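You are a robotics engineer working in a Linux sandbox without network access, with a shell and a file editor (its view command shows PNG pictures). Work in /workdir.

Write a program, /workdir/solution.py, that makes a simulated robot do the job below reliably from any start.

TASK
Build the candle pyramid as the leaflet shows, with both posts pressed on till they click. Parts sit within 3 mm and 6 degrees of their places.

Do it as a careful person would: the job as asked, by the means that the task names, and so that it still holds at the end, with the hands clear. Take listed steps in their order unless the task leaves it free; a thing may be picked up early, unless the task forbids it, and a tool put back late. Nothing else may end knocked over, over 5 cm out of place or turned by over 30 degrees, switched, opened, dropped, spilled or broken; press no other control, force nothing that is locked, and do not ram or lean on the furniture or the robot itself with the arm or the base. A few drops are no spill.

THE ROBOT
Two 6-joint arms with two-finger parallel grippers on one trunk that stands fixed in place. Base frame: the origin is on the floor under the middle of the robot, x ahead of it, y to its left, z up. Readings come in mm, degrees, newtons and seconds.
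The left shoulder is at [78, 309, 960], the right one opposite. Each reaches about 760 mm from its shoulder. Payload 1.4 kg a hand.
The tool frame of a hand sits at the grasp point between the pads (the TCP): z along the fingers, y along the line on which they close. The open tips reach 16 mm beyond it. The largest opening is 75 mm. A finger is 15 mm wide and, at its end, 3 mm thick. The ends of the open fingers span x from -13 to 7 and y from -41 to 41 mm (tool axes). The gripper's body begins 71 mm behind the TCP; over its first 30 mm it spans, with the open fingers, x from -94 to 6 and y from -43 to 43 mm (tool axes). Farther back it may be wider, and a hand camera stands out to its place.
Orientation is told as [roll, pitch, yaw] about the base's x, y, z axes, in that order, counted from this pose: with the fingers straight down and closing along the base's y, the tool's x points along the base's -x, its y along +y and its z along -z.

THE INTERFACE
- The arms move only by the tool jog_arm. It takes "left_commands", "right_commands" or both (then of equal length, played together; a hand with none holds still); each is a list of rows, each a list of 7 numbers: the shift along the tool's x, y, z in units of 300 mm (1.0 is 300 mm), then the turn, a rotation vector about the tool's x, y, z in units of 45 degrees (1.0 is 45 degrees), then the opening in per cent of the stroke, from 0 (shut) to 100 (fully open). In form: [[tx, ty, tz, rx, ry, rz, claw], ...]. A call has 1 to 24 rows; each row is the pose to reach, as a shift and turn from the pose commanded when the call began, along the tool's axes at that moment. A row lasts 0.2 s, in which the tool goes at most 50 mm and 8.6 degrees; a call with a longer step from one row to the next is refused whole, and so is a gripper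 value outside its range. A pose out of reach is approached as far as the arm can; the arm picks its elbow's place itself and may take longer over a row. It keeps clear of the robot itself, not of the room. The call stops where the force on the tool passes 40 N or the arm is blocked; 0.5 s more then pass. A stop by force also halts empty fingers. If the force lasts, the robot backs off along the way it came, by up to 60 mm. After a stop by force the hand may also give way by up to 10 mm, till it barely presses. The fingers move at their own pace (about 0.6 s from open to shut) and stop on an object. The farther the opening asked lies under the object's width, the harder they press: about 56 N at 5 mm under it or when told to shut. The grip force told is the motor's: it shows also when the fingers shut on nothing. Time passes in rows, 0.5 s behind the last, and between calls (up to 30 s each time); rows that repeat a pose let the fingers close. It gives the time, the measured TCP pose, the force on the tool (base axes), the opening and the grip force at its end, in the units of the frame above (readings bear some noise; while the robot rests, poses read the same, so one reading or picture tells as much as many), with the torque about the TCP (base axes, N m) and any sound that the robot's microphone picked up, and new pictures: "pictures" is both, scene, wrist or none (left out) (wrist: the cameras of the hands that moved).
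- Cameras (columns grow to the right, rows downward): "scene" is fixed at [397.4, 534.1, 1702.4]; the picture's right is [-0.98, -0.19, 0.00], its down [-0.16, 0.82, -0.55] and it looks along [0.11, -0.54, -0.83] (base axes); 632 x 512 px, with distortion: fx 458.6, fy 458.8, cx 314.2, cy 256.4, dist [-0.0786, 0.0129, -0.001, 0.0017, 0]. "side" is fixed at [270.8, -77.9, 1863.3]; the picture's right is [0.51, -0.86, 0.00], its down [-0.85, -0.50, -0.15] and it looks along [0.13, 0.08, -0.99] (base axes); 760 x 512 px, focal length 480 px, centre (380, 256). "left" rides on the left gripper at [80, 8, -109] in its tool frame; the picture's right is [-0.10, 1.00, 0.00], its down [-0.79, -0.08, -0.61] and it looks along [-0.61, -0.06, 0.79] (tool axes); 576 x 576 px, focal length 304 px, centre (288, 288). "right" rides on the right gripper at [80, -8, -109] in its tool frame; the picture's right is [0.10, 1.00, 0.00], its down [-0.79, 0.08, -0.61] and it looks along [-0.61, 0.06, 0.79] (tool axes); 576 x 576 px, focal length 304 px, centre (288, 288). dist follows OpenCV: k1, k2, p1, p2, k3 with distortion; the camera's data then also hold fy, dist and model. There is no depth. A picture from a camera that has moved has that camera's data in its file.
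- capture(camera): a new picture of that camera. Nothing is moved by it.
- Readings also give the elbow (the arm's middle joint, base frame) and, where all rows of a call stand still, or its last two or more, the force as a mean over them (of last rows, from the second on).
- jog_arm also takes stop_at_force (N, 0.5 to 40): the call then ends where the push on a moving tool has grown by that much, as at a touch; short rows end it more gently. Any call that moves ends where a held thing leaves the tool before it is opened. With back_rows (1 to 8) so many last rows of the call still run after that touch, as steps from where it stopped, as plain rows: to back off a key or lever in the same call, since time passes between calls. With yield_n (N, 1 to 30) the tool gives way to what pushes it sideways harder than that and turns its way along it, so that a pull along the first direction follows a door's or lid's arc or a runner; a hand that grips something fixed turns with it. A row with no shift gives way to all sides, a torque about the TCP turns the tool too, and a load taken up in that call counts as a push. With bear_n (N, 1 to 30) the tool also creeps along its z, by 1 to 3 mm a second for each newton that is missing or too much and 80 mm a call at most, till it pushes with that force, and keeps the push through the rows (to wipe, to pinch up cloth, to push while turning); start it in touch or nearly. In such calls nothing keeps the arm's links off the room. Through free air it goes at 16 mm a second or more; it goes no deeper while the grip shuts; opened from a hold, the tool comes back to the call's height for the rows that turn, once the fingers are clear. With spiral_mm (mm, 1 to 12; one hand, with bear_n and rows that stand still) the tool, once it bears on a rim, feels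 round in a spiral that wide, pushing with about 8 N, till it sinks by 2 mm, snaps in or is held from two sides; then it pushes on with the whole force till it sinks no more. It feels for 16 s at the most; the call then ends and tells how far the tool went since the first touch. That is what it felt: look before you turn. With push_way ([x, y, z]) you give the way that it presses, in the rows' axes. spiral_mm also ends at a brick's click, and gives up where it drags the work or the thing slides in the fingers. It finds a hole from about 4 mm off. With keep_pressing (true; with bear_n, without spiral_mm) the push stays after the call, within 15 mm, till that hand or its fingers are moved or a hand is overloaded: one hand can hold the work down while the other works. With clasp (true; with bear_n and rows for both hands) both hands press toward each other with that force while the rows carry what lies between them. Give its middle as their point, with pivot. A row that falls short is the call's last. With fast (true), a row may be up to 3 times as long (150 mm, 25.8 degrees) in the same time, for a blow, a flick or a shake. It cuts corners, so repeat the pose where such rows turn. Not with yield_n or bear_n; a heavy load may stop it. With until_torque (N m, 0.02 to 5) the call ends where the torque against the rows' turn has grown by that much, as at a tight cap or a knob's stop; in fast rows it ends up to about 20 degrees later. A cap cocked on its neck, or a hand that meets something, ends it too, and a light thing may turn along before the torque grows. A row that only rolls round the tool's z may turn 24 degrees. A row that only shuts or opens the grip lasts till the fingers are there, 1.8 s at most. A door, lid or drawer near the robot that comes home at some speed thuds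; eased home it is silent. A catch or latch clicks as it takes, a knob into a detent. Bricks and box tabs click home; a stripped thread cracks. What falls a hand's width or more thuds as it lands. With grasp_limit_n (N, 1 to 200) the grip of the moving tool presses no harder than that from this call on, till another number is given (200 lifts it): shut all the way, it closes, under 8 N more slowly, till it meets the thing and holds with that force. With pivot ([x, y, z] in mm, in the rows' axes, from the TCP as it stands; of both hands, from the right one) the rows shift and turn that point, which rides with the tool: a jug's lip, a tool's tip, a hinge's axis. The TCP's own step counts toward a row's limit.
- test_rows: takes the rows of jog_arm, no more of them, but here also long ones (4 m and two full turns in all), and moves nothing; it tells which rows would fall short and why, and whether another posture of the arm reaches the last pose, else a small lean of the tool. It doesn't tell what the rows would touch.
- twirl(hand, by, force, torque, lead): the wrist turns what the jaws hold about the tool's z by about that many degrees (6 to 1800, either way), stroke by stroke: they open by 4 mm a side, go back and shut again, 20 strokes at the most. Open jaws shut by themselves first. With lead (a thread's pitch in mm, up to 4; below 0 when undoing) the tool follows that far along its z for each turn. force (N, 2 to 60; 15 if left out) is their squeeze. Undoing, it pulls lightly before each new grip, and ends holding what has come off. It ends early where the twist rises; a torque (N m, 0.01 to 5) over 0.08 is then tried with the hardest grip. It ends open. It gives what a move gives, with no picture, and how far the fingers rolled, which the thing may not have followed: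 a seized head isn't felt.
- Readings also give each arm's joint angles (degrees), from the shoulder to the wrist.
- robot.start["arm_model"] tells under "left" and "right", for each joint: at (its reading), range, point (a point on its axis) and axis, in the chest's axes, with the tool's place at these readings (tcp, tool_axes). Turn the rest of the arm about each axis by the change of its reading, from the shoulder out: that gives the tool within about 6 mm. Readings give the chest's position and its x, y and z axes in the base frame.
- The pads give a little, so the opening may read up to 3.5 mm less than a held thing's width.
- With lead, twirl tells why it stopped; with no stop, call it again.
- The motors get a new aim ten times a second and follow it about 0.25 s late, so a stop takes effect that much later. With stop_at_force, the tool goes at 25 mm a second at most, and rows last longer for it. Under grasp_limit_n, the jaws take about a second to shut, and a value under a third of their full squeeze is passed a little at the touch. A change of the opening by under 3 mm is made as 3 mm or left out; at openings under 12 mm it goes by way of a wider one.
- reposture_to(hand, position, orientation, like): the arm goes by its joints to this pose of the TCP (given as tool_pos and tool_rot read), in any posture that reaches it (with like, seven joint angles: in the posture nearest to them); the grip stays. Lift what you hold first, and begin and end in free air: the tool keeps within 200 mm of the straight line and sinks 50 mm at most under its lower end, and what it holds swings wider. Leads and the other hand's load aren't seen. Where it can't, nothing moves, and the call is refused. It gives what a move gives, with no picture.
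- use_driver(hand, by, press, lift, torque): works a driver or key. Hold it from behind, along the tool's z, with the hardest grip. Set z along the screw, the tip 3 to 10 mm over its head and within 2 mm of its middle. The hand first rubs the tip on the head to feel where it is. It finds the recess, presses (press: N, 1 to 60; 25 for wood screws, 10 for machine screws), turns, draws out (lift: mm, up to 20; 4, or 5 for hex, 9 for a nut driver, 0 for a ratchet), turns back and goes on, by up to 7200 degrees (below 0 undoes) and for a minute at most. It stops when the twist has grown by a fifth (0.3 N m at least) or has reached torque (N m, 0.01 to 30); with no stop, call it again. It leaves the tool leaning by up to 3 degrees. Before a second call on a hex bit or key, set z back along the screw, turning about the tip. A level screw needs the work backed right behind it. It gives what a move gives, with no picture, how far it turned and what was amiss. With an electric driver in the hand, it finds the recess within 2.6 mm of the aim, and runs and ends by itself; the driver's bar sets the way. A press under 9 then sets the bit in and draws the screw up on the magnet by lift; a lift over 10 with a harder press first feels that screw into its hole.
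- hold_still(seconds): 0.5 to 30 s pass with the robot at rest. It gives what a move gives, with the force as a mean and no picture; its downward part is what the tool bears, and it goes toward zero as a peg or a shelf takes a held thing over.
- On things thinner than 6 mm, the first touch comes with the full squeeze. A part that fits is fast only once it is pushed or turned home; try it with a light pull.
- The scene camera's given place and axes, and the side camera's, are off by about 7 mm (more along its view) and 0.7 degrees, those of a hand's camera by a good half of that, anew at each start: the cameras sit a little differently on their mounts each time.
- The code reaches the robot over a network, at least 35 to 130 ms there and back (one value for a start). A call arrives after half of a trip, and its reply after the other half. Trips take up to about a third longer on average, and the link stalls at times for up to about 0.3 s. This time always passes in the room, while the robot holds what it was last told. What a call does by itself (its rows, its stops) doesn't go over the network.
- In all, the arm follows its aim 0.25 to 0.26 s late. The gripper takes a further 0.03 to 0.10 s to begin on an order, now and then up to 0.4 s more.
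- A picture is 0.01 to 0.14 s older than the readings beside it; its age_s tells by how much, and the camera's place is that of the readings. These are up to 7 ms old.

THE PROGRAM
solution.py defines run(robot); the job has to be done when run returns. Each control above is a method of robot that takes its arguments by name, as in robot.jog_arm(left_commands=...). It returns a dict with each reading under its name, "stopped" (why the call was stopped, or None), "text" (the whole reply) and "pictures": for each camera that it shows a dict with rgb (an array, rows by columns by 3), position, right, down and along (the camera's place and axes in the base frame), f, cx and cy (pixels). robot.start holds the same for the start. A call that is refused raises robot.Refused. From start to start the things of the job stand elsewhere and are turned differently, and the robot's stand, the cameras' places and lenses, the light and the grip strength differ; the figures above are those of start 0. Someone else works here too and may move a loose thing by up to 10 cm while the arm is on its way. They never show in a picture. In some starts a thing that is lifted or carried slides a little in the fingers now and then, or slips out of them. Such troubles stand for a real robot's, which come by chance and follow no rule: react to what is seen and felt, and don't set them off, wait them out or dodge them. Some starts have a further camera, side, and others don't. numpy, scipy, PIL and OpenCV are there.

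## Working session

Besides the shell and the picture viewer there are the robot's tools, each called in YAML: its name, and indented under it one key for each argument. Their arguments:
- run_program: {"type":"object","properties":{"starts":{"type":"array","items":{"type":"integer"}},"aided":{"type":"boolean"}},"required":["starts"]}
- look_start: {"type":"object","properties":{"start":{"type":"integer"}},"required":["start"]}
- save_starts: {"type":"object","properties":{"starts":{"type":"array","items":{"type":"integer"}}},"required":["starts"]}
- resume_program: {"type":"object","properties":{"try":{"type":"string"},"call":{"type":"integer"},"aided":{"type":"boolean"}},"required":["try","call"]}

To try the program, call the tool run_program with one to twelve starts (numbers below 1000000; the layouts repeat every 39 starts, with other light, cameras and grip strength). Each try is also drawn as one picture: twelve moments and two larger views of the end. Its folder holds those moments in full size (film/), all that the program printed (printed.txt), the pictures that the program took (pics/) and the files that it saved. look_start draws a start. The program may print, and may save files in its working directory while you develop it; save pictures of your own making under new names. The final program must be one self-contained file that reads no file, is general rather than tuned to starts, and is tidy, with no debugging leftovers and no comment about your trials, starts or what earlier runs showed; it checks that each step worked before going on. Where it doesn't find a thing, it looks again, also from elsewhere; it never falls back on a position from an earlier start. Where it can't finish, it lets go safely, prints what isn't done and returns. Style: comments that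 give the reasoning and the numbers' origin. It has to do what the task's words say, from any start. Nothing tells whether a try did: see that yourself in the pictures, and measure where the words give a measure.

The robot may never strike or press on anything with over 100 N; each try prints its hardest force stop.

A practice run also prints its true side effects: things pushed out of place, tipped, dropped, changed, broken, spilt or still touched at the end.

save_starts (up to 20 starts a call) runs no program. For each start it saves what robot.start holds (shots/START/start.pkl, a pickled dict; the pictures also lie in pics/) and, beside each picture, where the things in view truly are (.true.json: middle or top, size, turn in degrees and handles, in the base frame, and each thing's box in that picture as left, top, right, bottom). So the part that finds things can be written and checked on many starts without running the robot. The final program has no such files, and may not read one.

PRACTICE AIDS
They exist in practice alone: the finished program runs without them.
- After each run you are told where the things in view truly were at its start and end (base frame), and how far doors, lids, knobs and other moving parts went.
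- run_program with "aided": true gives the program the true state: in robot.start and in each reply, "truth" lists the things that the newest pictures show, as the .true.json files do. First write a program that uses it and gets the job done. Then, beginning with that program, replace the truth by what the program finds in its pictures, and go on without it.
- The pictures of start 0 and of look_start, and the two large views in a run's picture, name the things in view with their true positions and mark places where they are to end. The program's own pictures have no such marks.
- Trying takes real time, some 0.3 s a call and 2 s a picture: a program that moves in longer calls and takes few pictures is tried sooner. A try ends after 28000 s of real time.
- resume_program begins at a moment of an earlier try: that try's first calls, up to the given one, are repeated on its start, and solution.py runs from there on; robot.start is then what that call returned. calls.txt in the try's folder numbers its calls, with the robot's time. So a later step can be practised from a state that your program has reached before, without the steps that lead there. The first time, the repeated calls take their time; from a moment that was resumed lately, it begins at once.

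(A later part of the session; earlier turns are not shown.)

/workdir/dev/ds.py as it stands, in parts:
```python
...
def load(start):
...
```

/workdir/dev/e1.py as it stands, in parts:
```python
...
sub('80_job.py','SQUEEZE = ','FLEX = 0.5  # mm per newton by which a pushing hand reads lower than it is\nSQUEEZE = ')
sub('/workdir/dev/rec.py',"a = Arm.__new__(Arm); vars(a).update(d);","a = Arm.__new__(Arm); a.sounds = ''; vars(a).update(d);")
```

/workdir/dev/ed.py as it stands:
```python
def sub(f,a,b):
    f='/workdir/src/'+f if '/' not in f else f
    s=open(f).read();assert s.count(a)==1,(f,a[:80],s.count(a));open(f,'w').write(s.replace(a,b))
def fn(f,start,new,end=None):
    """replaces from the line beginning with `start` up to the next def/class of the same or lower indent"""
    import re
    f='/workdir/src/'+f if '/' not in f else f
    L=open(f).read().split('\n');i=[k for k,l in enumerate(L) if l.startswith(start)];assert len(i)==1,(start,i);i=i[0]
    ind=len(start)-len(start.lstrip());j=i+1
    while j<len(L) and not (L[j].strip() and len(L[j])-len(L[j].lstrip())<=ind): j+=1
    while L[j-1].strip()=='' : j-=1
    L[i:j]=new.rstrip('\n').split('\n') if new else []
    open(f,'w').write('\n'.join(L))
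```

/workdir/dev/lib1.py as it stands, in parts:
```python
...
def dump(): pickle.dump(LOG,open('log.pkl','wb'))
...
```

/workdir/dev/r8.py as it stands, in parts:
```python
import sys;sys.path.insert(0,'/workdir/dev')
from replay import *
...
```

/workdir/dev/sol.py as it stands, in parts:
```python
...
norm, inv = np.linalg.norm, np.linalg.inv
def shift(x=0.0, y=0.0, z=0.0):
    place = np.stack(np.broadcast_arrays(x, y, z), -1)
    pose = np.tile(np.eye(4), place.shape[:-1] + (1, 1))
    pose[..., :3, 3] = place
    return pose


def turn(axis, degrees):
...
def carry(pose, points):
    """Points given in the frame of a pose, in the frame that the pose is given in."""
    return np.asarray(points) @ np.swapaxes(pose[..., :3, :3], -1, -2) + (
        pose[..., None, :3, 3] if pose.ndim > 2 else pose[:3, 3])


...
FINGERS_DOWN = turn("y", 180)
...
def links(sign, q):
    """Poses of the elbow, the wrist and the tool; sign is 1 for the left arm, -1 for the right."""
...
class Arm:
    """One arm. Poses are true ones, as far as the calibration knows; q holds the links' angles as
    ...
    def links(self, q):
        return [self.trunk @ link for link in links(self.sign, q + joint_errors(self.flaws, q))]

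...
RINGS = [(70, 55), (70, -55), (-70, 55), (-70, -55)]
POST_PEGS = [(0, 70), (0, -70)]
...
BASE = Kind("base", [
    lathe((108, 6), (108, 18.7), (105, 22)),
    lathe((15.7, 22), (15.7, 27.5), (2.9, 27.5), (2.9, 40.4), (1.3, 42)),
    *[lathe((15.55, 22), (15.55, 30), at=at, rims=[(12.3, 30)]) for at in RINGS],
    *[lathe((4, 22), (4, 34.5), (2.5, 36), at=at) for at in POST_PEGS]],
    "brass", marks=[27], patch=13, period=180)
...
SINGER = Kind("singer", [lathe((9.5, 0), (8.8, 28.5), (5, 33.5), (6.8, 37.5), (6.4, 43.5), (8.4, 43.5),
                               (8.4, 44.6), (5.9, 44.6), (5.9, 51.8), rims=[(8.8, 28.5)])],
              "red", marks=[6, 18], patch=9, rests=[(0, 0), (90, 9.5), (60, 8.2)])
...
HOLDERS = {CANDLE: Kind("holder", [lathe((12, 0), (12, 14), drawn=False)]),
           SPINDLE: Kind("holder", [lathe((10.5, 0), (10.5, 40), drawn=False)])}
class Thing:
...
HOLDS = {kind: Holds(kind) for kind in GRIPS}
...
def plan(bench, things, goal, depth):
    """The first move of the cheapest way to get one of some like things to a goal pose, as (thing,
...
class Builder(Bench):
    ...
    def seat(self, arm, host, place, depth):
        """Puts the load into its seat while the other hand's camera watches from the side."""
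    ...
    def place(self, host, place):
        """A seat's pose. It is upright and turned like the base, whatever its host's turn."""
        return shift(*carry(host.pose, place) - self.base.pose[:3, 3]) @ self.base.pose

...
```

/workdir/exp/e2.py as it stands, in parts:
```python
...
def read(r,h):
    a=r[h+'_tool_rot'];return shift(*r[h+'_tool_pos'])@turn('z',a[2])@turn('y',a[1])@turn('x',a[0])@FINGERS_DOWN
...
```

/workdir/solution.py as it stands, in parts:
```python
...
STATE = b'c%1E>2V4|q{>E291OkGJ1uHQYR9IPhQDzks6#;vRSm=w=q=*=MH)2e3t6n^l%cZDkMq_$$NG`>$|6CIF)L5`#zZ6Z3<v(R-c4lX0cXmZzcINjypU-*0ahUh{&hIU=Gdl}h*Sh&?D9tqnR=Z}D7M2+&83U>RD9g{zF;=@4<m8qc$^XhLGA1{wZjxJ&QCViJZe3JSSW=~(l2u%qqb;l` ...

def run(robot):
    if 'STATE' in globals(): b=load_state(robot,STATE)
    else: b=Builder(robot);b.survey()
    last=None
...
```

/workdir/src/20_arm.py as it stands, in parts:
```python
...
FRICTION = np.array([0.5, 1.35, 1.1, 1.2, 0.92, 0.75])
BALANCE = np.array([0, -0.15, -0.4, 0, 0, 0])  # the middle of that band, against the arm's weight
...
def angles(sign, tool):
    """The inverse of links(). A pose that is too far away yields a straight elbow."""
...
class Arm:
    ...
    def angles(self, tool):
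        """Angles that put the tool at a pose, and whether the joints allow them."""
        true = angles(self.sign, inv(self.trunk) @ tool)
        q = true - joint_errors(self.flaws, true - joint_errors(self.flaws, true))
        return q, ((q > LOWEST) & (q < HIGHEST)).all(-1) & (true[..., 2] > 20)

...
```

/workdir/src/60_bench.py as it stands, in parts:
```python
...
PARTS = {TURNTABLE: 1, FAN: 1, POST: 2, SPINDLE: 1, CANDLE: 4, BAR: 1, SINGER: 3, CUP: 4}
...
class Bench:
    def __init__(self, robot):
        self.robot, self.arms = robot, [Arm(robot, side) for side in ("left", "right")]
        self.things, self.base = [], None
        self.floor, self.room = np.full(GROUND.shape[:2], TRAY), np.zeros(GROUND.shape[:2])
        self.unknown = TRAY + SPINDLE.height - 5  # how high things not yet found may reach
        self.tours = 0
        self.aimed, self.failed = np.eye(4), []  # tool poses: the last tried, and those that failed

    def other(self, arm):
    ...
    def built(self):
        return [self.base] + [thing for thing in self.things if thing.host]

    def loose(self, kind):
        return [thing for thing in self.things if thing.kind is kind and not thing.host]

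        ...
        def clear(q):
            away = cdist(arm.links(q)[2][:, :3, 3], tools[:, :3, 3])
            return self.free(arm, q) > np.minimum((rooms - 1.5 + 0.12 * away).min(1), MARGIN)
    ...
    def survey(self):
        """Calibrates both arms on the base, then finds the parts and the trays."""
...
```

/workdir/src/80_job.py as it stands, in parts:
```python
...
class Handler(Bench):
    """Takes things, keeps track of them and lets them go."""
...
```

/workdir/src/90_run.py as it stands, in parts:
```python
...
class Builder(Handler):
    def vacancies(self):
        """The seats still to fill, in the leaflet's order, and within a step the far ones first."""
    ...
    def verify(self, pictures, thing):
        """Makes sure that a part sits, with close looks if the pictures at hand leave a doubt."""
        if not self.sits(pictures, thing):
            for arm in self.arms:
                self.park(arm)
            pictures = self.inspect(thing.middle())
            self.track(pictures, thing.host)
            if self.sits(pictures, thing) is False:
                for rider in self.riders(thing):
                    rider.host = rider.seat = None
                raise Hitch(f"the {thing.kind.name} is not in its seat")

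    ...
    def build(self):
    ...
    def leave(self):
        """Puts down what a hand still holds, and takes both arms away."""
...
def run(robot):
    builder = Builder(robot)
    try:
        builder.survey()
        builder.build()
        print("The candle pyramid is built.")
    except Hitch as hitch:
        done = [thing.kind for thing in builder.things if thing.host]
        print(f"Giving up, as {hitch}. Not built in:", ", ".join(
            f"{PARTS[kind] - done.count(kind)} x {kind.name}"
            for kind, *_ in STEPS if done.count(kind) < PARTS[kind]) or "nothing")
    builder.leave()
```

```bash
cd /workdir && python - <<'E'
import pickle
L=pickle.load(open('runs/026_start0/log.pkl','rb'))
print(L[0][2].keys())
for n,k,r in L[-12:]:
    print(n,[x for x in r.keys() if 'left' not in x and 'right' not in x], len(r.get('truth') or []))
r=[r for n,k,r in L if n=='capture'][-2]
for t in r['truth']: print(t)
print(L[-1][2]['text'][:1500])
E
cat dev/f1.py dev/c6.py; nproc; ls runs
```

```text
dict_keys(['stopped', 'text', 'clock', 'left_tool_pos', 'left_tool_rot', 'left_force', 'left_ft_torque', 'left_width', 'left_grasp_force', 'left_joint angles', 'left_elbow', 'right_tool_pos', 'right_tool_rot', 'right_force', 'right_ft_torque', 'right_width', 'right_grasp_force', 'right_joint angles', 'right_elbow', 'chest position', 'chest axes', 'taken', 'truth', 'pictures', 'arm_model'])
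jog_arm ['stopped', 'text', 'clock', 'chest position', 'chest axes', 'truth', 'pictures'] 16
jog_arm ['stopped', 'text', 'clock', 'chest position', 'chest axes', 'truth', 'pictures'] 16
jog_arm ['stopped', 'text', 'clock', 'chest position', 'chest axes', 'truth', 'pictures'] 16
jog_arm ['stopped', 'text', 'clock', 'chest position', 'chest axes', 'truth', 'pictures'] 16
jog_arm ['stopped', 'text', 'clock', 'chest position', 'chest axes', 'truth', 'pictures'] 16
jog_arm ['stopped', 'text', 'clock', 'chest position', 'chest axes', 'truth', 'pictures'] 16
jog_arm ['stopped', 'text', 'clock', 'chest position', 'chest axes', 'truth', 'pictures'] 16
capture ['stopped', 'text', 'taken', 'truth', 'pictures'] 16
capture ['stopped', 'text', 'taken', 'truth', 'pictures'] 16
jog_arm ['stopped', 'text', 'clock', 'chest position', 'chest axes', 'truth', 'pictures'] 16
jog_arm ['stopped', 'text', 'clock', 'chest position', 'chest axes', 'truth', 'pictures'] 16
jog_arm ['stopped', 'text', 'clock', 'chest position', 'chest axes', 'truth', 'pictures'] 16
{'name': 'pyramid base', 'centre': [576.0, -29.0, 761.0], 'size': [216.0, 216.0, 42.0], 'yaw': -90.0, 'tilt': 0, 'foot_top_z': [740.0, 782.0]}
{'name': 'brass candle cup', 'centre': [507.0, 26.0, 775.0], 'size': [34.0, 34.0, 27.0], 'yaw': 46.0, 'tilt': 0, 'foot_top_z': [762.0, 789.0]}
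{'name': 'pyramid candle', 'centre': [506.0, -84.0, 811.0], 'size': [14.0, 14.0, 74.0], 'yaw': -143.0, 'tilt': 0, 'foot_top_z': [774.0, 848.0]}
{'name': 'brass candle cup', 'centre': [506.0, -84.0, 775.0], 'size': [34.0, 34.0, 27.0], 'yaw': -117.0, 'tilt': 0, 'foot_top_z': [762.0, 789.0]}
{'name': 'pyramid candle', 'centre': [647.0, 26.0, 811.0], 'size': [14.0, 14.0, 74.0], 'yaw': -111.0, 'tilt': 0, 'foot_top_z': [774.0, 848.0]}
{'name': 'brass candle cup', 'centre': [646.0, -84.0, 775.0], 'size': [34.0, 34.0, 27.0], 'yaw': 99.0, 'tilt': 0, 'foot_top_z': [762.0, 789.0]}
{'name': 'pyramid candle', 'centre': [507.0, 26.0, 811.0], 'size': [14.0, 14.0, 74.0], 'yaw': -107.0, 'tilt': 0, 'foot_top_z': [774.0, 848.0]}
{'name': 'brass candle cup', 'centre': [646.0, 26.0, 775.0], 'size': [34.0, 34.0, 27.0], 'yaw': 59.0, 'tilt': 0, 'foot_top_z': [762.0, 789.0]}
{'name': 'pyramid candle', 'centre': [647.0, -84.0, 811.0], 'size': [14.0, 14.0, 74.0], 'yaw': -120.0, 'tilt': 0, 'foot_top_z': [774.0, 848.0]}
{'name': 'turntable', 'centre': [576.0, -29.0, 788.0], 'size': [100.0, 100.0, 40.0], 'yaw': -82.0, 'tilt': 0, 'foot_top_z': [768.0, 808.0]}
{'name': 'carol singer', 'centre': [589.0, 1.0, 801.0], 'size': [19.0, 19.0, 52.0], 'yaw': -137.0, 'tilt': 0, 'foot_top_z': [775.0, 827.0]}
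{'name': 'carol singer', 'centre': [597.0, -55.0, 801.0], 'size': [19.0, 19.0, 52.0], 'yaw': 40.0, 'tilt': 0, 'foot_top_z': [775.0, 827.0]}
{'name': 'carol singer', 'centre': [544.0, -34.0, 801.0], 'size': [19.0, 19.0, 52.0], 'yaw': 83.0, 'tilt': 0, 'foot_top_z': [775.0, 827.0]}
{'name': 'cross bar', 'centre': [577.0, -29.0, 921.0], 'size': [172.0, 24.0, 18.0], 'yaw': -90.0, 'tilt': 0, 'foot_top_z': [912.0, 930.0]}
{'name': 'spindle', 'centre': [577.0, -30.0, 878.0], 'size': [14.0, 14.0, 181.0], 'yaw': -50.0, 'tilt': 1, 'foot_top_z': [788.0, 969.0]}
{'name': 'fan wheel', 'centre': [578.0, -31.0, 972.0], 'size': [166.0, 159.0, 39.0], 'yaw': -114.0, 'tilt': 1, 'foot_top_z': [952.0, 993.0]}
clock: 1166.0
left_tool_pos: [252.8, 436.8, 1036.2]
left_tool_rot: [0.2, -28.5, 34.7]
left_force: [3.7, 1.7, 3.3]
left_ft_torque: [-0.04, -0.08, 0.01]
left_width: 42.9
left_grasp_force: 0.0
left_joint angles: [-35.4, -23.0, 0.0, 111.7, 62.8, 89.9, -0.6]
left_elbow: [-7.9, 251.9, 1203.0]
right_tool_pos: [256.3, -438.1, 1034.9]
right_tool_rot: [-0.1, -29.1, -34.9]
right_force: [4.2, -1.9, 3.0]
right_ft_torque: [-0.03, -0.09, 0.11]
right_width: 39.8
right_grasp_force: 0.1
right_joint angles: [-35.1, -22.8, 0.0, 112.2, 61.6, 89.9, -0.2]
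right_elbow: [-7.0, -253.2, 1203.1]
right joints allow a turn about the tool's z of: [130.0, -130.0]
chest position: [0.2, -0.1, 960.0]
chest axes: [[1.0, 0.0, 0.0], [0.0, 1.0, 0.0], [0.0, 0.0, 1.0]]
from c6 import *
import sys,sol
LAST=[]
sol.trace=lambda *a:LAST.append(a)
def sim(B,verbose=False):
    out=[]
    for kind,hk,places,depth in STEPS:
        seats=[(h,p) for h in B.built() if h.kind is hk for p in places]
        seats.sort(key=lambda s:-carry(s[0].pose,s[1])[0]);row=[]
        for h,p in seats:
            goal=h.pose@shift(*p)
            try:
                t,a,hold,st=plan(B,B.loose(kind),goal,depth);H=HOLDS[kind]
                row.append('%.0f%s%s'%(LAST[-1][-1],a.side[0] if st is None else '*','(%d%s)'%(lean(H.tools[hold]@FINGERS_DOWN),'b'*(H.pads[hold,0]>0).item()) if kind in(BAR,SPINDLE,POST,FAN) else ''))
            except Hitch: t=min(B.loose(kind),key=lambda t:norm(t.middle()-LAST[-1][2]));row.append('inf')
            t.pose,t.host,t.seat=goal,h,p
        out.append(kind.name[:4]+' '+' '.join(row))
    return ' | '.join(out)
if __name__=='__main__':
  for s in map(int,sys.argv[1:]):
    B=bench(s);t0=time.time()
    for t in list(B.things):
        if t.kind in HOLDERS and lean(t.pose)<10: B.things.append(Thing(HOLDERS[t.kind],shift(*t.pose[:2,3],TRAY)))
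    print(s,B.base.pose[:2,3].round(),round(bearing(B.base.pose[:,0])),sim(B),round(time.time()-t0),flush=True)
from ds import *
import time,pickle
K={k.name:k for k in [*PARTS,BASE]}
def bench(s):
    arms,P,T,base,S=loadcal(s);B=Builder.__new__(Builder);B.arms=arms;B.base=base
    B.floor,B.room,th=pickle.load(open(f'floor_{s}.pkl','rb'))
    B.things=[base]+[Thing(K[n],p) for n,p in th[1:] if n in K]
    for a in arms: a.q=PARKED.copy();a.width=30
    return B
if __name__=='__main__':
    B=bench(39);print({k.name:len(h.tools) for k,h in HOLDS.items()})
    print(B.arms[0].tool.round(1),B.free(B.arms[0],PARKED[None]))
    for place in STEPS[0][2]:
        for t in B.loose(CUP):
            t0=time.time();c,a,h,st=plan(B,t,B.base.pose@shift(*place),8);print(place,t.middle().round(),round(c,1),a.side,h,None if st is None else st[:3,3].round(),round(time.time()-t0,1))
2
003_start5
004_start5
005_start0
006_start13
007_start6
008_start0
009_start0
009_start6
009_start9
010_start0
011_start1
012_start2
013_start2
015_start39
016_start40
016_start41
016_start49
016_start52
016_start55
016_start57
016_start61
016_start64
016_start75
016_start76
017_start0
018_start0
019_start0
020_start0
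021_start0
022_start0
023_start0
024_start0
025_start0
026_start0
```

```bash
cd /workdir && df -h . | tail -1; du -sh runs/026_start0/* ; ls runs/026_start0/pics | head -5; ls runs/026_start0/pics | wc -l; python - <<'E'
import pickle,cv2,glob,numpy as np
L=pickle.load(open('runs/026_start0/log.pkl','rb'))
c=[(i,r) for i,(n,k,r) in enumerate(L) if n=='capture']
print(c[0][0],c[0][1]['text'],c[0][1]['taken'],{k:(v if k!='rgb' else 0) for k,v in list(c[0][1]['pictures'].values())[0].items()})
E
```

```text
/dev/vda        252G  2.7G   79G   4% /
1.4M	runs/026_start0/bar.pkl
16K	runs/026_start0/calls.txt
4.0K	runs/026_start0/extra.pkl
1.4M	runs/026_start0/fan.pkl
2.6M	runs/026_start0/film
968K	runs/026_start0/film.png
34M	runs/026_start0/log.pkl
33M	runs/026_start0/pics
1.4M	runs/026_start0/post.pkl
8.0K	runs/026_start0/printed.txt
96K	runs/026_start0/solution.py
1.4M	runs/026_start0/spindle.pkl
578_right.json
578_right.png
585_right.json
585_right.png
588_right.json
154
7 taken  {'position': array([ 515. , -236.3,  974.8]), 'right': array([-0.131 ,  0.9896, -0.0595]), 'down': array([0.087 , 0.0714, 0.9937]), 'along': array([ 0.9875,  0.1251, -0.0955]), 'f': 303.6, 'cx': 288.0, 'cy': 288.0, 'age_s': 0.043, 'rgb': 0}
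```

```bash
cd /workdir && cat > /tmp/p.py <<'E'
import sys;sys.path.insert(0,'/workdir/dev')
from ed import *
sub('60_bench.py','''        self.aimed, self.failed = np.eye(4), []  # tool poses: the last tried, and those that failed
''','''        self.handled = None  # the part that is being worked on
        self.aimed, self.failed = np.eye(4), []  # tool poses: the last tried, and those that failed
''')
sub('90_run.py','''                    rider.host = rider.seat = None
''','''                    rider.host = rider.seat = self.handled = None
''')
E
python /tmp/p.py; cat > dev/rec.py <<'E'


# ---- dev harness: record every call and reply ----
import pickle as _pickle, traceback as _tb, time as _time, zlib as _zlib, base64 as _b64
class _Rec:
    def __init__(s, robot):
        s._r = robot; s.start = robot.start; s.Refused = robot.Refused; s.log = [('start', {}, s._pack(robot.start))]
    def _pack(s, r):
        r = dict(r)
        if r.get('pictures'):
            r['pictures'] = {k: dict(v, rgb=cv2.imencode('.png', v['rgb'])[1]) for k, v in r['pictures'].items() if k in ('left', 'right')}
        return r
    def __getattr__(s, name):
        f = getattr(s._r, name)
        def call(**kw):
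            try: r = f(**kw)
            except s.Refused as e:
                s.log.append((name, kw, dict(refused=str(e)))); raise
            s.log.append((name, kw, s._pack(r))); return r
        return call
_run = run
EXTRA, TRACE, STATES, _R = [], [], {}, []
def judge(T):
    N = lambda n: [t for t in T if t['name'] == n]
    if not N('pyramid base'): return 'no base in truth'
    b = N('pyramid base')[0]; B = shift(*b['centre'][:2], 740) @ turn('z', b['yaw'] + 90); tt = N('turntable')
    seats = {'brass candle cup': [(*r, 35.5) for r in RINGS], 'pyramid candle': [(*r, 71.5) for r in RINGS], 'turntable': [(0, 0, 48)],
             'turned post': [(*p, 107) for p in POST_PEGS], 'cross bar': [(0, 0, 181)], 'spindle': [(0, 0, 138)], 'fan wheel': [(0, 0, 232)], 'carol singer': [0] * 3}
    out = []; worst = 0
    for n, S in seats.items():
        if len(N(n)) < len(S): out.append('%d %s unseen' % (len(S) - len(N(n)), n))
        for t in N(n):
            p = carry(inv(B), t['centre'])
            e = np.hypot(np.hypot(*p[:2]) - 33, p[2] - 61) if n == 'carol singer' else norm(np.array(S) - p, axis=1).min()
            if e > 3 or t['tilt'] > 5: out.append('BAD %s off %.0f tilt %d' % (n, e, t['tilt']))
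            else: worst = max(worst, e)
    return 'worst %.1f ' % worst + '; '.join(out)
def run(robot):
    np.set_printoptions(precision=1, suppress=True, linewidth=200)
    r = _Rec(robot); t = _time.time(); c = _time.process_time(); _R[:] = [r]
    try: _run(r)
    except Exception: print(_tb.format_exc()[-900:]); TRACE.append(_tb.format_exc())
    finally:
        if 'truth' in robot.start:
            try: trace('JUDGE', judge(r.capture(camera='scene')['truth'])); print(TRACE[-1])
            except Exception: print(_tb.format_exc()[-300:])
        _pickle.dump(r.log, open('log.pkl', 'wb')); _pickle.dump(STATES, open('states.pkl', 'wb')); open('trace.txt', 'w').write('\n'.join(TRACE) + '\n')
        print('calls', len(r.log), 'pics', sum(n == 'capture' for n, _, _ in r.log), 'real %.0f cpu %.0f' % (_time.time() - t, _time.process_time() - c))

def _fmt(x):
    if isinstance(x, (float, np.floating)): return '%.2f' % x
    if isinstance(x, np.ndarray) and x.dtype.kind == 'f': return '[' + ' '.join('%.1f' % v for v in x.ravel()) + ']'
    if isinstance(x, (list, tuple)): return '(' + ' '.join(map(_fmt, x)) + ')'
    return str(x)
def trace(*a):
    TRACE.append('%d ' % (len(_R[0].log) - 1 if _R else 0) + ' '.join(map(_fmt, a)))
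def load_state(robot, blob):
    S = _pickle.loads(_zlib.decompress(_b64.b85decode(blob) if isinstance(blob, str) else blob))
    b = Builder.__new__(Builder); b.robot = robot; b.floor, b.room = S['floor'].astype(float), S['room'].astype(float)
    kinds = {(k.name, k.height): k for k in [BASE, *PARTS, *HOLDERS.values()]}
    b.things = [Thing(kinds.get(t[:2]) or next(k for k in kinds.values() if k.name == t[0]), t[2]) for t in S['things']]; b.base = b.things[0]
    for t, r in zip(b.things, S['things']): t.score, t.host, t.seat = r[3], None if r[4] is None else b.things[r[4]], r[5]
    b.arms = []
    for d, l in zip(S['arms'], S['loads']):
        a = Arm.__new__(Arm); a.sounds = ''; vars(a).update(d); a.robot = robot; a.load = None if l is None else b.things[l]; b.arms.append(a)
    b.call0 = S['call']; b.unknown, b.tours, b.handled, b.aimed, b.failed = 0, 1, None, np.eye(4), []
    for k, v in S.get('more', {}).items(): setattr(b, k, v)
    return b
def checkpoint(b, seat):
    idx = {id(t): i for i, t in enumerate(b.things)}; n = len(b.robot.log) - 1
    trace('==', seat and seat[0].name, 'call', n + getattr(b, 'call0', 0))
    STATES[n] = _zlib.compress(_pickle.dumps(dict(arms=[{k: v for k, v in vars(a).items() if k not in ('robot', 'load')} for a in b.arms],
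        loads=[idx.get(id(a.load)) for a in b.arms], floor=b.floor.astype(np.int16), room=np.minimum(b.room, 250).astype(np.uint8), call=n + getattr(b, 'call0', 0),
        things=[(t.kind.name, t.kind.height, t.pose, t.score, idx.get(id(t.host)), t.seat) for t in b.things],
        more={k: v for k, v in vars(b).items() if k not in ('robot', 'arms', 'things', 'base', 'floor', 'room', 'handled', 'call0')})))
E
cat > dev/build.py <<'E'
"""build.py dev [exp/file.py] [RUN:CALL] | final | lib: concatenates src/*.py (+ experiment + recorder) into solution.py"""
import sys,glob,os,re
os.chdir('/workdir')
src=''.join(open(f).read() for f in sorted(glob.glob('src/*.py')))
open('dev/sol.py','w').write(src+open('dev/rec.py').read())
a=sys.argv[1:]
if a==['lib']: sys.exit()
if a!=['final']:
    for f in [f for f in a if ':' in f]:
        import pickle,zlib,base64
        run,n=f.split(':');d=glob.glob('runs/'+run+'*')[0];S=pickle.load(open(d+'/states.pkl','rb'))[int(n)]
        src+='\nSTATE = '+repr(base64.b85encode(S).decode())+'\n';print('resume',d,'at call',pickle.loads(zlib.decompress(S))['call'])
        src=src.replace('builder = Builder(robot)','builder = load_state(robot, STATE)').replace('        builder.survey()\n','')
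    src+=''.join('\n'+open(f).read() for f in a if f.endswith('.py'))+open('dev/rec.py').read()
else: src=re.sub(r'(?m)^ *(trace|checkpoint)\(.*\n','',src).rstrip()+'\n'
open('solution.py','w').write(src)
print(len(src.split('\n')),'lines')
E
cat > dev/mock.py <<'E'
"""Smoke test: perfect arms, pictures drawn from nothing (blank) -> exercises the error paths."""
import sys,pickle,zlib,time;sys.path.insert(0,'/workdir/dev')
import sol;from sol import *
from replay import Fake
class Mock:
    class Refused(Exception): pass
    def __init__(s): s.log=[0];s.b=None;s.w={'left':40,'right':40}
    def jog_arm(s,left_commands=None,right_commands=None,**k):
        s.log.append(0);a=s.b.arms[left_commands is None];r=np.array((left_commands or right_commands)[-1])
        T=links(a.sign,a.aim)[2];D=shift(*r[:3]*300);D[:3,:3]=Rotation.from_rotvec(r[3:6]*45,degrees=True).as_matrix();T=T@D
        e=Rotation.from_matrix((T@inv(FINGERS_DOWN))[:3,:3]).as_euler('xyz',degrees=True)
        return {'stopped':None,'text':'',a.side+'_tool_pos':T[:3,3],a.side+'_tool_rot':e,a.side+'_width':max(r[6]*.75,s.thick)}
    def capture(s,camera):
        s.log.append(0);a=s.b.arms[camera=='right'];C=links(a.sign,a.aim)[2]@a.given_mount
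        return {'pictures':{camera:dict(rgb=np.random.randint(100,104,(576,576,3)).astype(np.uint8),position=C[:3,3],right=C[:3,0],down=C[:3,1],along=C[:3,2],f=304,cx=288,cy=288)}}
def old(path):
    S=pickle.load(open(path,'rb'));R=Mock();R.thick=0;R.b=load_state(R,zlib.compress(pickle.dumps(S)));sol._R[:]=[R];return R.b
if __name__=='__main__':
    b=old('/workdir/runs/021_start0/post.pkl');sol.PATIENCE=2;t=time.time()
    try: b.build()
    except Hitch as h: print('H',h)
    b.leave();print('\n'.join(sol.TRACE[:12]),time.time()-t)
    # vision always agrees
    def fit(pictures,things,movers,others,*a):
        for t in things: t.score,t.seen=.6,200
    sol.fit=fit;sol.snap=lambda *a:0.5;sol.TRACE.clear();sol.PATIENCE=3
    b=old('/workdir/runs/021_start0/cup.pkl');sq=Arm.squeeze;pr=Arm.press
    def squeeze(a,n): b.robot.thick=HOLDS[b.handled.kind].widths[0];sq(a,n);a.width=b.robot.thick=HOLDS[b.handled.kind].widths[H[0]]
    H=[0];tk=Handler.take
    def take(s,a,t,h): H[0]=h;tk(s,a,t,h)
    def press(a,*k): pr(a,*k);a.sounds='snap'
    Arm.squeeze=squeeze;Handler.take=take;Arm.press=press
    try: b.build()
    except Hitch as h: print('H',h)
    b.leave();print(len(b.built()),'\n'.join(x for x in sol.TRACE if 'HITCH' in x),time.time()-t)
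    b=old('/workdir/runs/021_start0/singer.pkl');t=b.handled=b.loose(SINGER)[0];_,a,h,st=plan(b,[t],b.place(*next(b.vacancies())[1:3]),9);b.take(a,t,h);b.leave();print(a.load,t.pose.round(1))
E
python dev/build.py dev && time python dev/mock.py
```

```text
1767 lines
Looking again, as the post is not where it was.
Looking again, as the post is not where it was.
Looking again, as the post is not where it was.
H one step failed again and again
0 == post call 527
0 plan post [641.3 -223.9 833.9] 0.19 1.74
0   right tilt 44.00 
7   locate [-1.2 0.2 -0.0] 0.00
7 HITCH the post is not where it was
43 == post call 570
43 plan post [638.5 -303.2 835.1] 0.27 1.75
43   right tilt 44.00 
46   locate [-6.5 -2.3 -0.0] 0.00
46 HITCH the post is not where it was
82 == post call 609
82 plan post [638.5 -303.2 835.1] 0.27 2.09 5.175713777542114
Looking again, as the cup does not go in.
Looking again, as the cup does not go in.
Looking again, as the cup does not go in.
Looking again, as the cup does not go in.
H one step failed again and again
3 134 HITCH the cup does not go in
295 HITCH the cup does not go in
396 HITCH the cup does not go in
499 HITCH the cup does not go in 18.837440013885498
None [[ 1.000e+00 -1.000e-01  0.000e+00  4.985e+02]
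 [ 1.000e-01  1.000e+00 -0.000e+00 -3.166e+02]
 [-0.000e+00  0.000e+00  1.000e+00  7.416e+02]
 [ 0.000e+00  0.000e+00  0.000e+00  1.000e+00]]
real	0m20.596s
user	0m19.861s
sys	0m0.843s
```

```bash
cd /workdir && python - <<'E'
s=open('dev/mock.py').read()
s=s.replace("s.w={'left':40,'right':40}","s.q={}")
s=s.replace(";T=T@D\n",";T=T@D\n        aim=angles(a.sign,T)-BALANCE;q=s.q[a.side]=np.clip(s.q.get(a.side,a.q),aim-FRICTION,aim+FRICTION);T=links(a.sign,q)[2]\n")
s=s.replace("C=links(a.sign,a.aim)[2]@a.given_mount","C=links(a.sign,s.q.get(a.side,a.q))[2]@a.given_mount")
open('dev/mock.py','w').write(s)
E
time python dev/mock.py | tail -12
```

```text
82 == post call 609
82 plan post [638.5 -303.2 835.1] 0.27 2.09 5.214173316955566
Looking again, as the post is not in its seat.
Looking again, as the post is not in its seat.
Looking again, as the post is not in its seat.
18 451 HITCH the post is not in its seat
531 HITCH the post is not in its seat
646 HITCH the post is not in its seat 50.73568415641785
None [[ 1.000e+00 -1.000e-01  0.000e+00  5.018e+02]
 [ 1.000e-01  1.000e+00  0.000e+00 -3.206e+02]
 [-0.000e+00 -0.000e+00  1.000e+00  7.465e+02]
 [ 0.000e+00  0.000e+00  0.000e+00  1.000e+00]]
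real	0m52.346s
user	0m50.683s
sys	0m3.475s
```

```bash
cd /workdir && for d in runs/016_*; do echo $d $(stat -c '%y' $d/solution.py $d/printed.txt | cut -c12-19) $(tail -1 $d/printed.txt); done; tail -1 runs/015*/printed.txt;  tail -1 runs/021*/printed.txt; python - <<'E'
import sys;sys.path.insert(0,'/workdir/dev')
import json,glob
for s in range(39):
    T=json.load(open(glob.glob(f'/workdir/shots/{s}/pics/*scene.true.json')[0]))
    T=T if isinstance(T,list) else T.get('things',T)
    b=[t for t in T if 'base' in t['name']]
    print(s,[int(v) for v in b[0]['centre'][:2]] if b else None,int(b[0]['yaw']) if b else '',int(min(t['centre'][0] for t in T)),int(max(t['centre'][0] for t in T)),''.join(t['name'].split()[-1][0]*(t['tilt']>15) for t in T),end=' | ')
E
```

```text
runs/016_start40 23:05:16 23:06:36 calls 49 pics 22 real 79 cpu 1
runs/016_start41 23:05:19 23:06:41 calls 50 pics 22 real 82 cpu 1
runs/016_start49 23:04:48 23:06:14 calls 50 pics 22 real 85 cpu 1
runs/016_start52 23:04:48 23:06:15 calls 50 pics 22 real 86 cpu 1
runs/016_start55 23:05:37 23:07:01 calls 51 pics 22 real 84 cpu 1
runs/016_start57 23:04:53 23:06:10 calls 49 pics 22 real 77 cpu 1
runs/016_start61 23:05:44 23:07:01 calls 49 pics 22 real 76 cpu 1
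runs/016_start64 23:05:16 23:06:40 calls 49 pics 22 real 83 cpu 1
runs/016_start75 23:05:10 23:06:29 calls 49 pics 22 real 79 cpu 1
runs/016_start76 23:04:49 23:06:09 calls 49 pics 22 real 79 cpu 1
calls 49 pics 22 real 65 cpu 1
calls 499 pics 152 real 885 cpu 39
0 [576, -29] -90 392 650 cs | 1 [341, 52] 179 227 544 cs | 2 [391, 81] -90 225 500 cc | 3 [437, 15] -96 225 537 cs | 4 [460, -90] -90 280 601 s | 5 [489, 61] 89 324 596 c | 6 [460, -40] -90 275 550 ccs | 7 [516, 71] -88 325 607 c | 8 [486, 57] -173 396 667  | 9 [407, -8] -89 225 450 s | 10 [423, -41] -96 307 600 cc | 11 [330, 58] 83 232 500  | 12 [454, 53] -90 277 550 s | 13 [374, -43] -92 213 464 c | 14 [523, 21] -3 326 586 s | 15 [397, 71] 178 307 534 cs | 16 [343, -25] 179 180 435  | 17 [431, 113] 7 226 500 c | 18 [589, 72] -90 395 650 cs | 19 [548, -44] -89 375 650 ccs | 20 [476, -69] -90 279 550 s | 21 [457, 21] -92 285 529  | 22 [510, -40] -90 350 600 cs | 23 [517, 123] -176 326 600  | 24 [560, 5] 173 357 600 css | 25 [386, 114] -93 179 450 cc | 26 [473, 1] -173 370 600  | 27 [379, -9] -89 189 450 s | 28 [547, 59] -96 327 600  | 29 [424, 108] -93 252 500  | 30 [365, -37] -89 195 500 c | 31 [521, 10] -91 329 600 c | 32 [500, -36] 175 278 550 cs | 33 [460, 110] -90 303 550  | 34 [428, 19] -91 243 500  | 35 [527, 60] -100 346 600  | 36 [441, 110] -11 227 512 cs | 37 [608, 18] -93 398 650  | 38 [482, -85] 3 321 656 c | 
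```

```bash
cd /workdir && python - <<'E'
s=open('dev/rec.py').read()
s=s.replace("""    STATES[n] = _zlib""","""    late = _R and hasattr(_R[0], 't0') and (_time.time() - _R[0].t0 > LIMIT[0] or sum('HITCH' in t for t in TRACE) > LIMIT[1])
    STATES[n] = _zlib""")
s+="    if late: raise TimeoutError('dev limit')\nLIMIT = globals().get('LIMIT', (2000, 5))\n"
s=s.replace("_R[:] = [r]\n","_R[:] = [r]; r.t0 = t\n").replace("print(_tb.format_exc()[-900:])","print(_tb.format_exc()[-400:])")
s=s.replace("hasattr(_R[0], 't0')","'t0' in vars(_R[0])")
open('dev/rec.py','w').write(s)
E
python dev/build.py dev && python dev/mock.py | tail -5 | head -1
```

```text
1770 lines
646 HITCH the post is not in its seat 56.96113443374634
```

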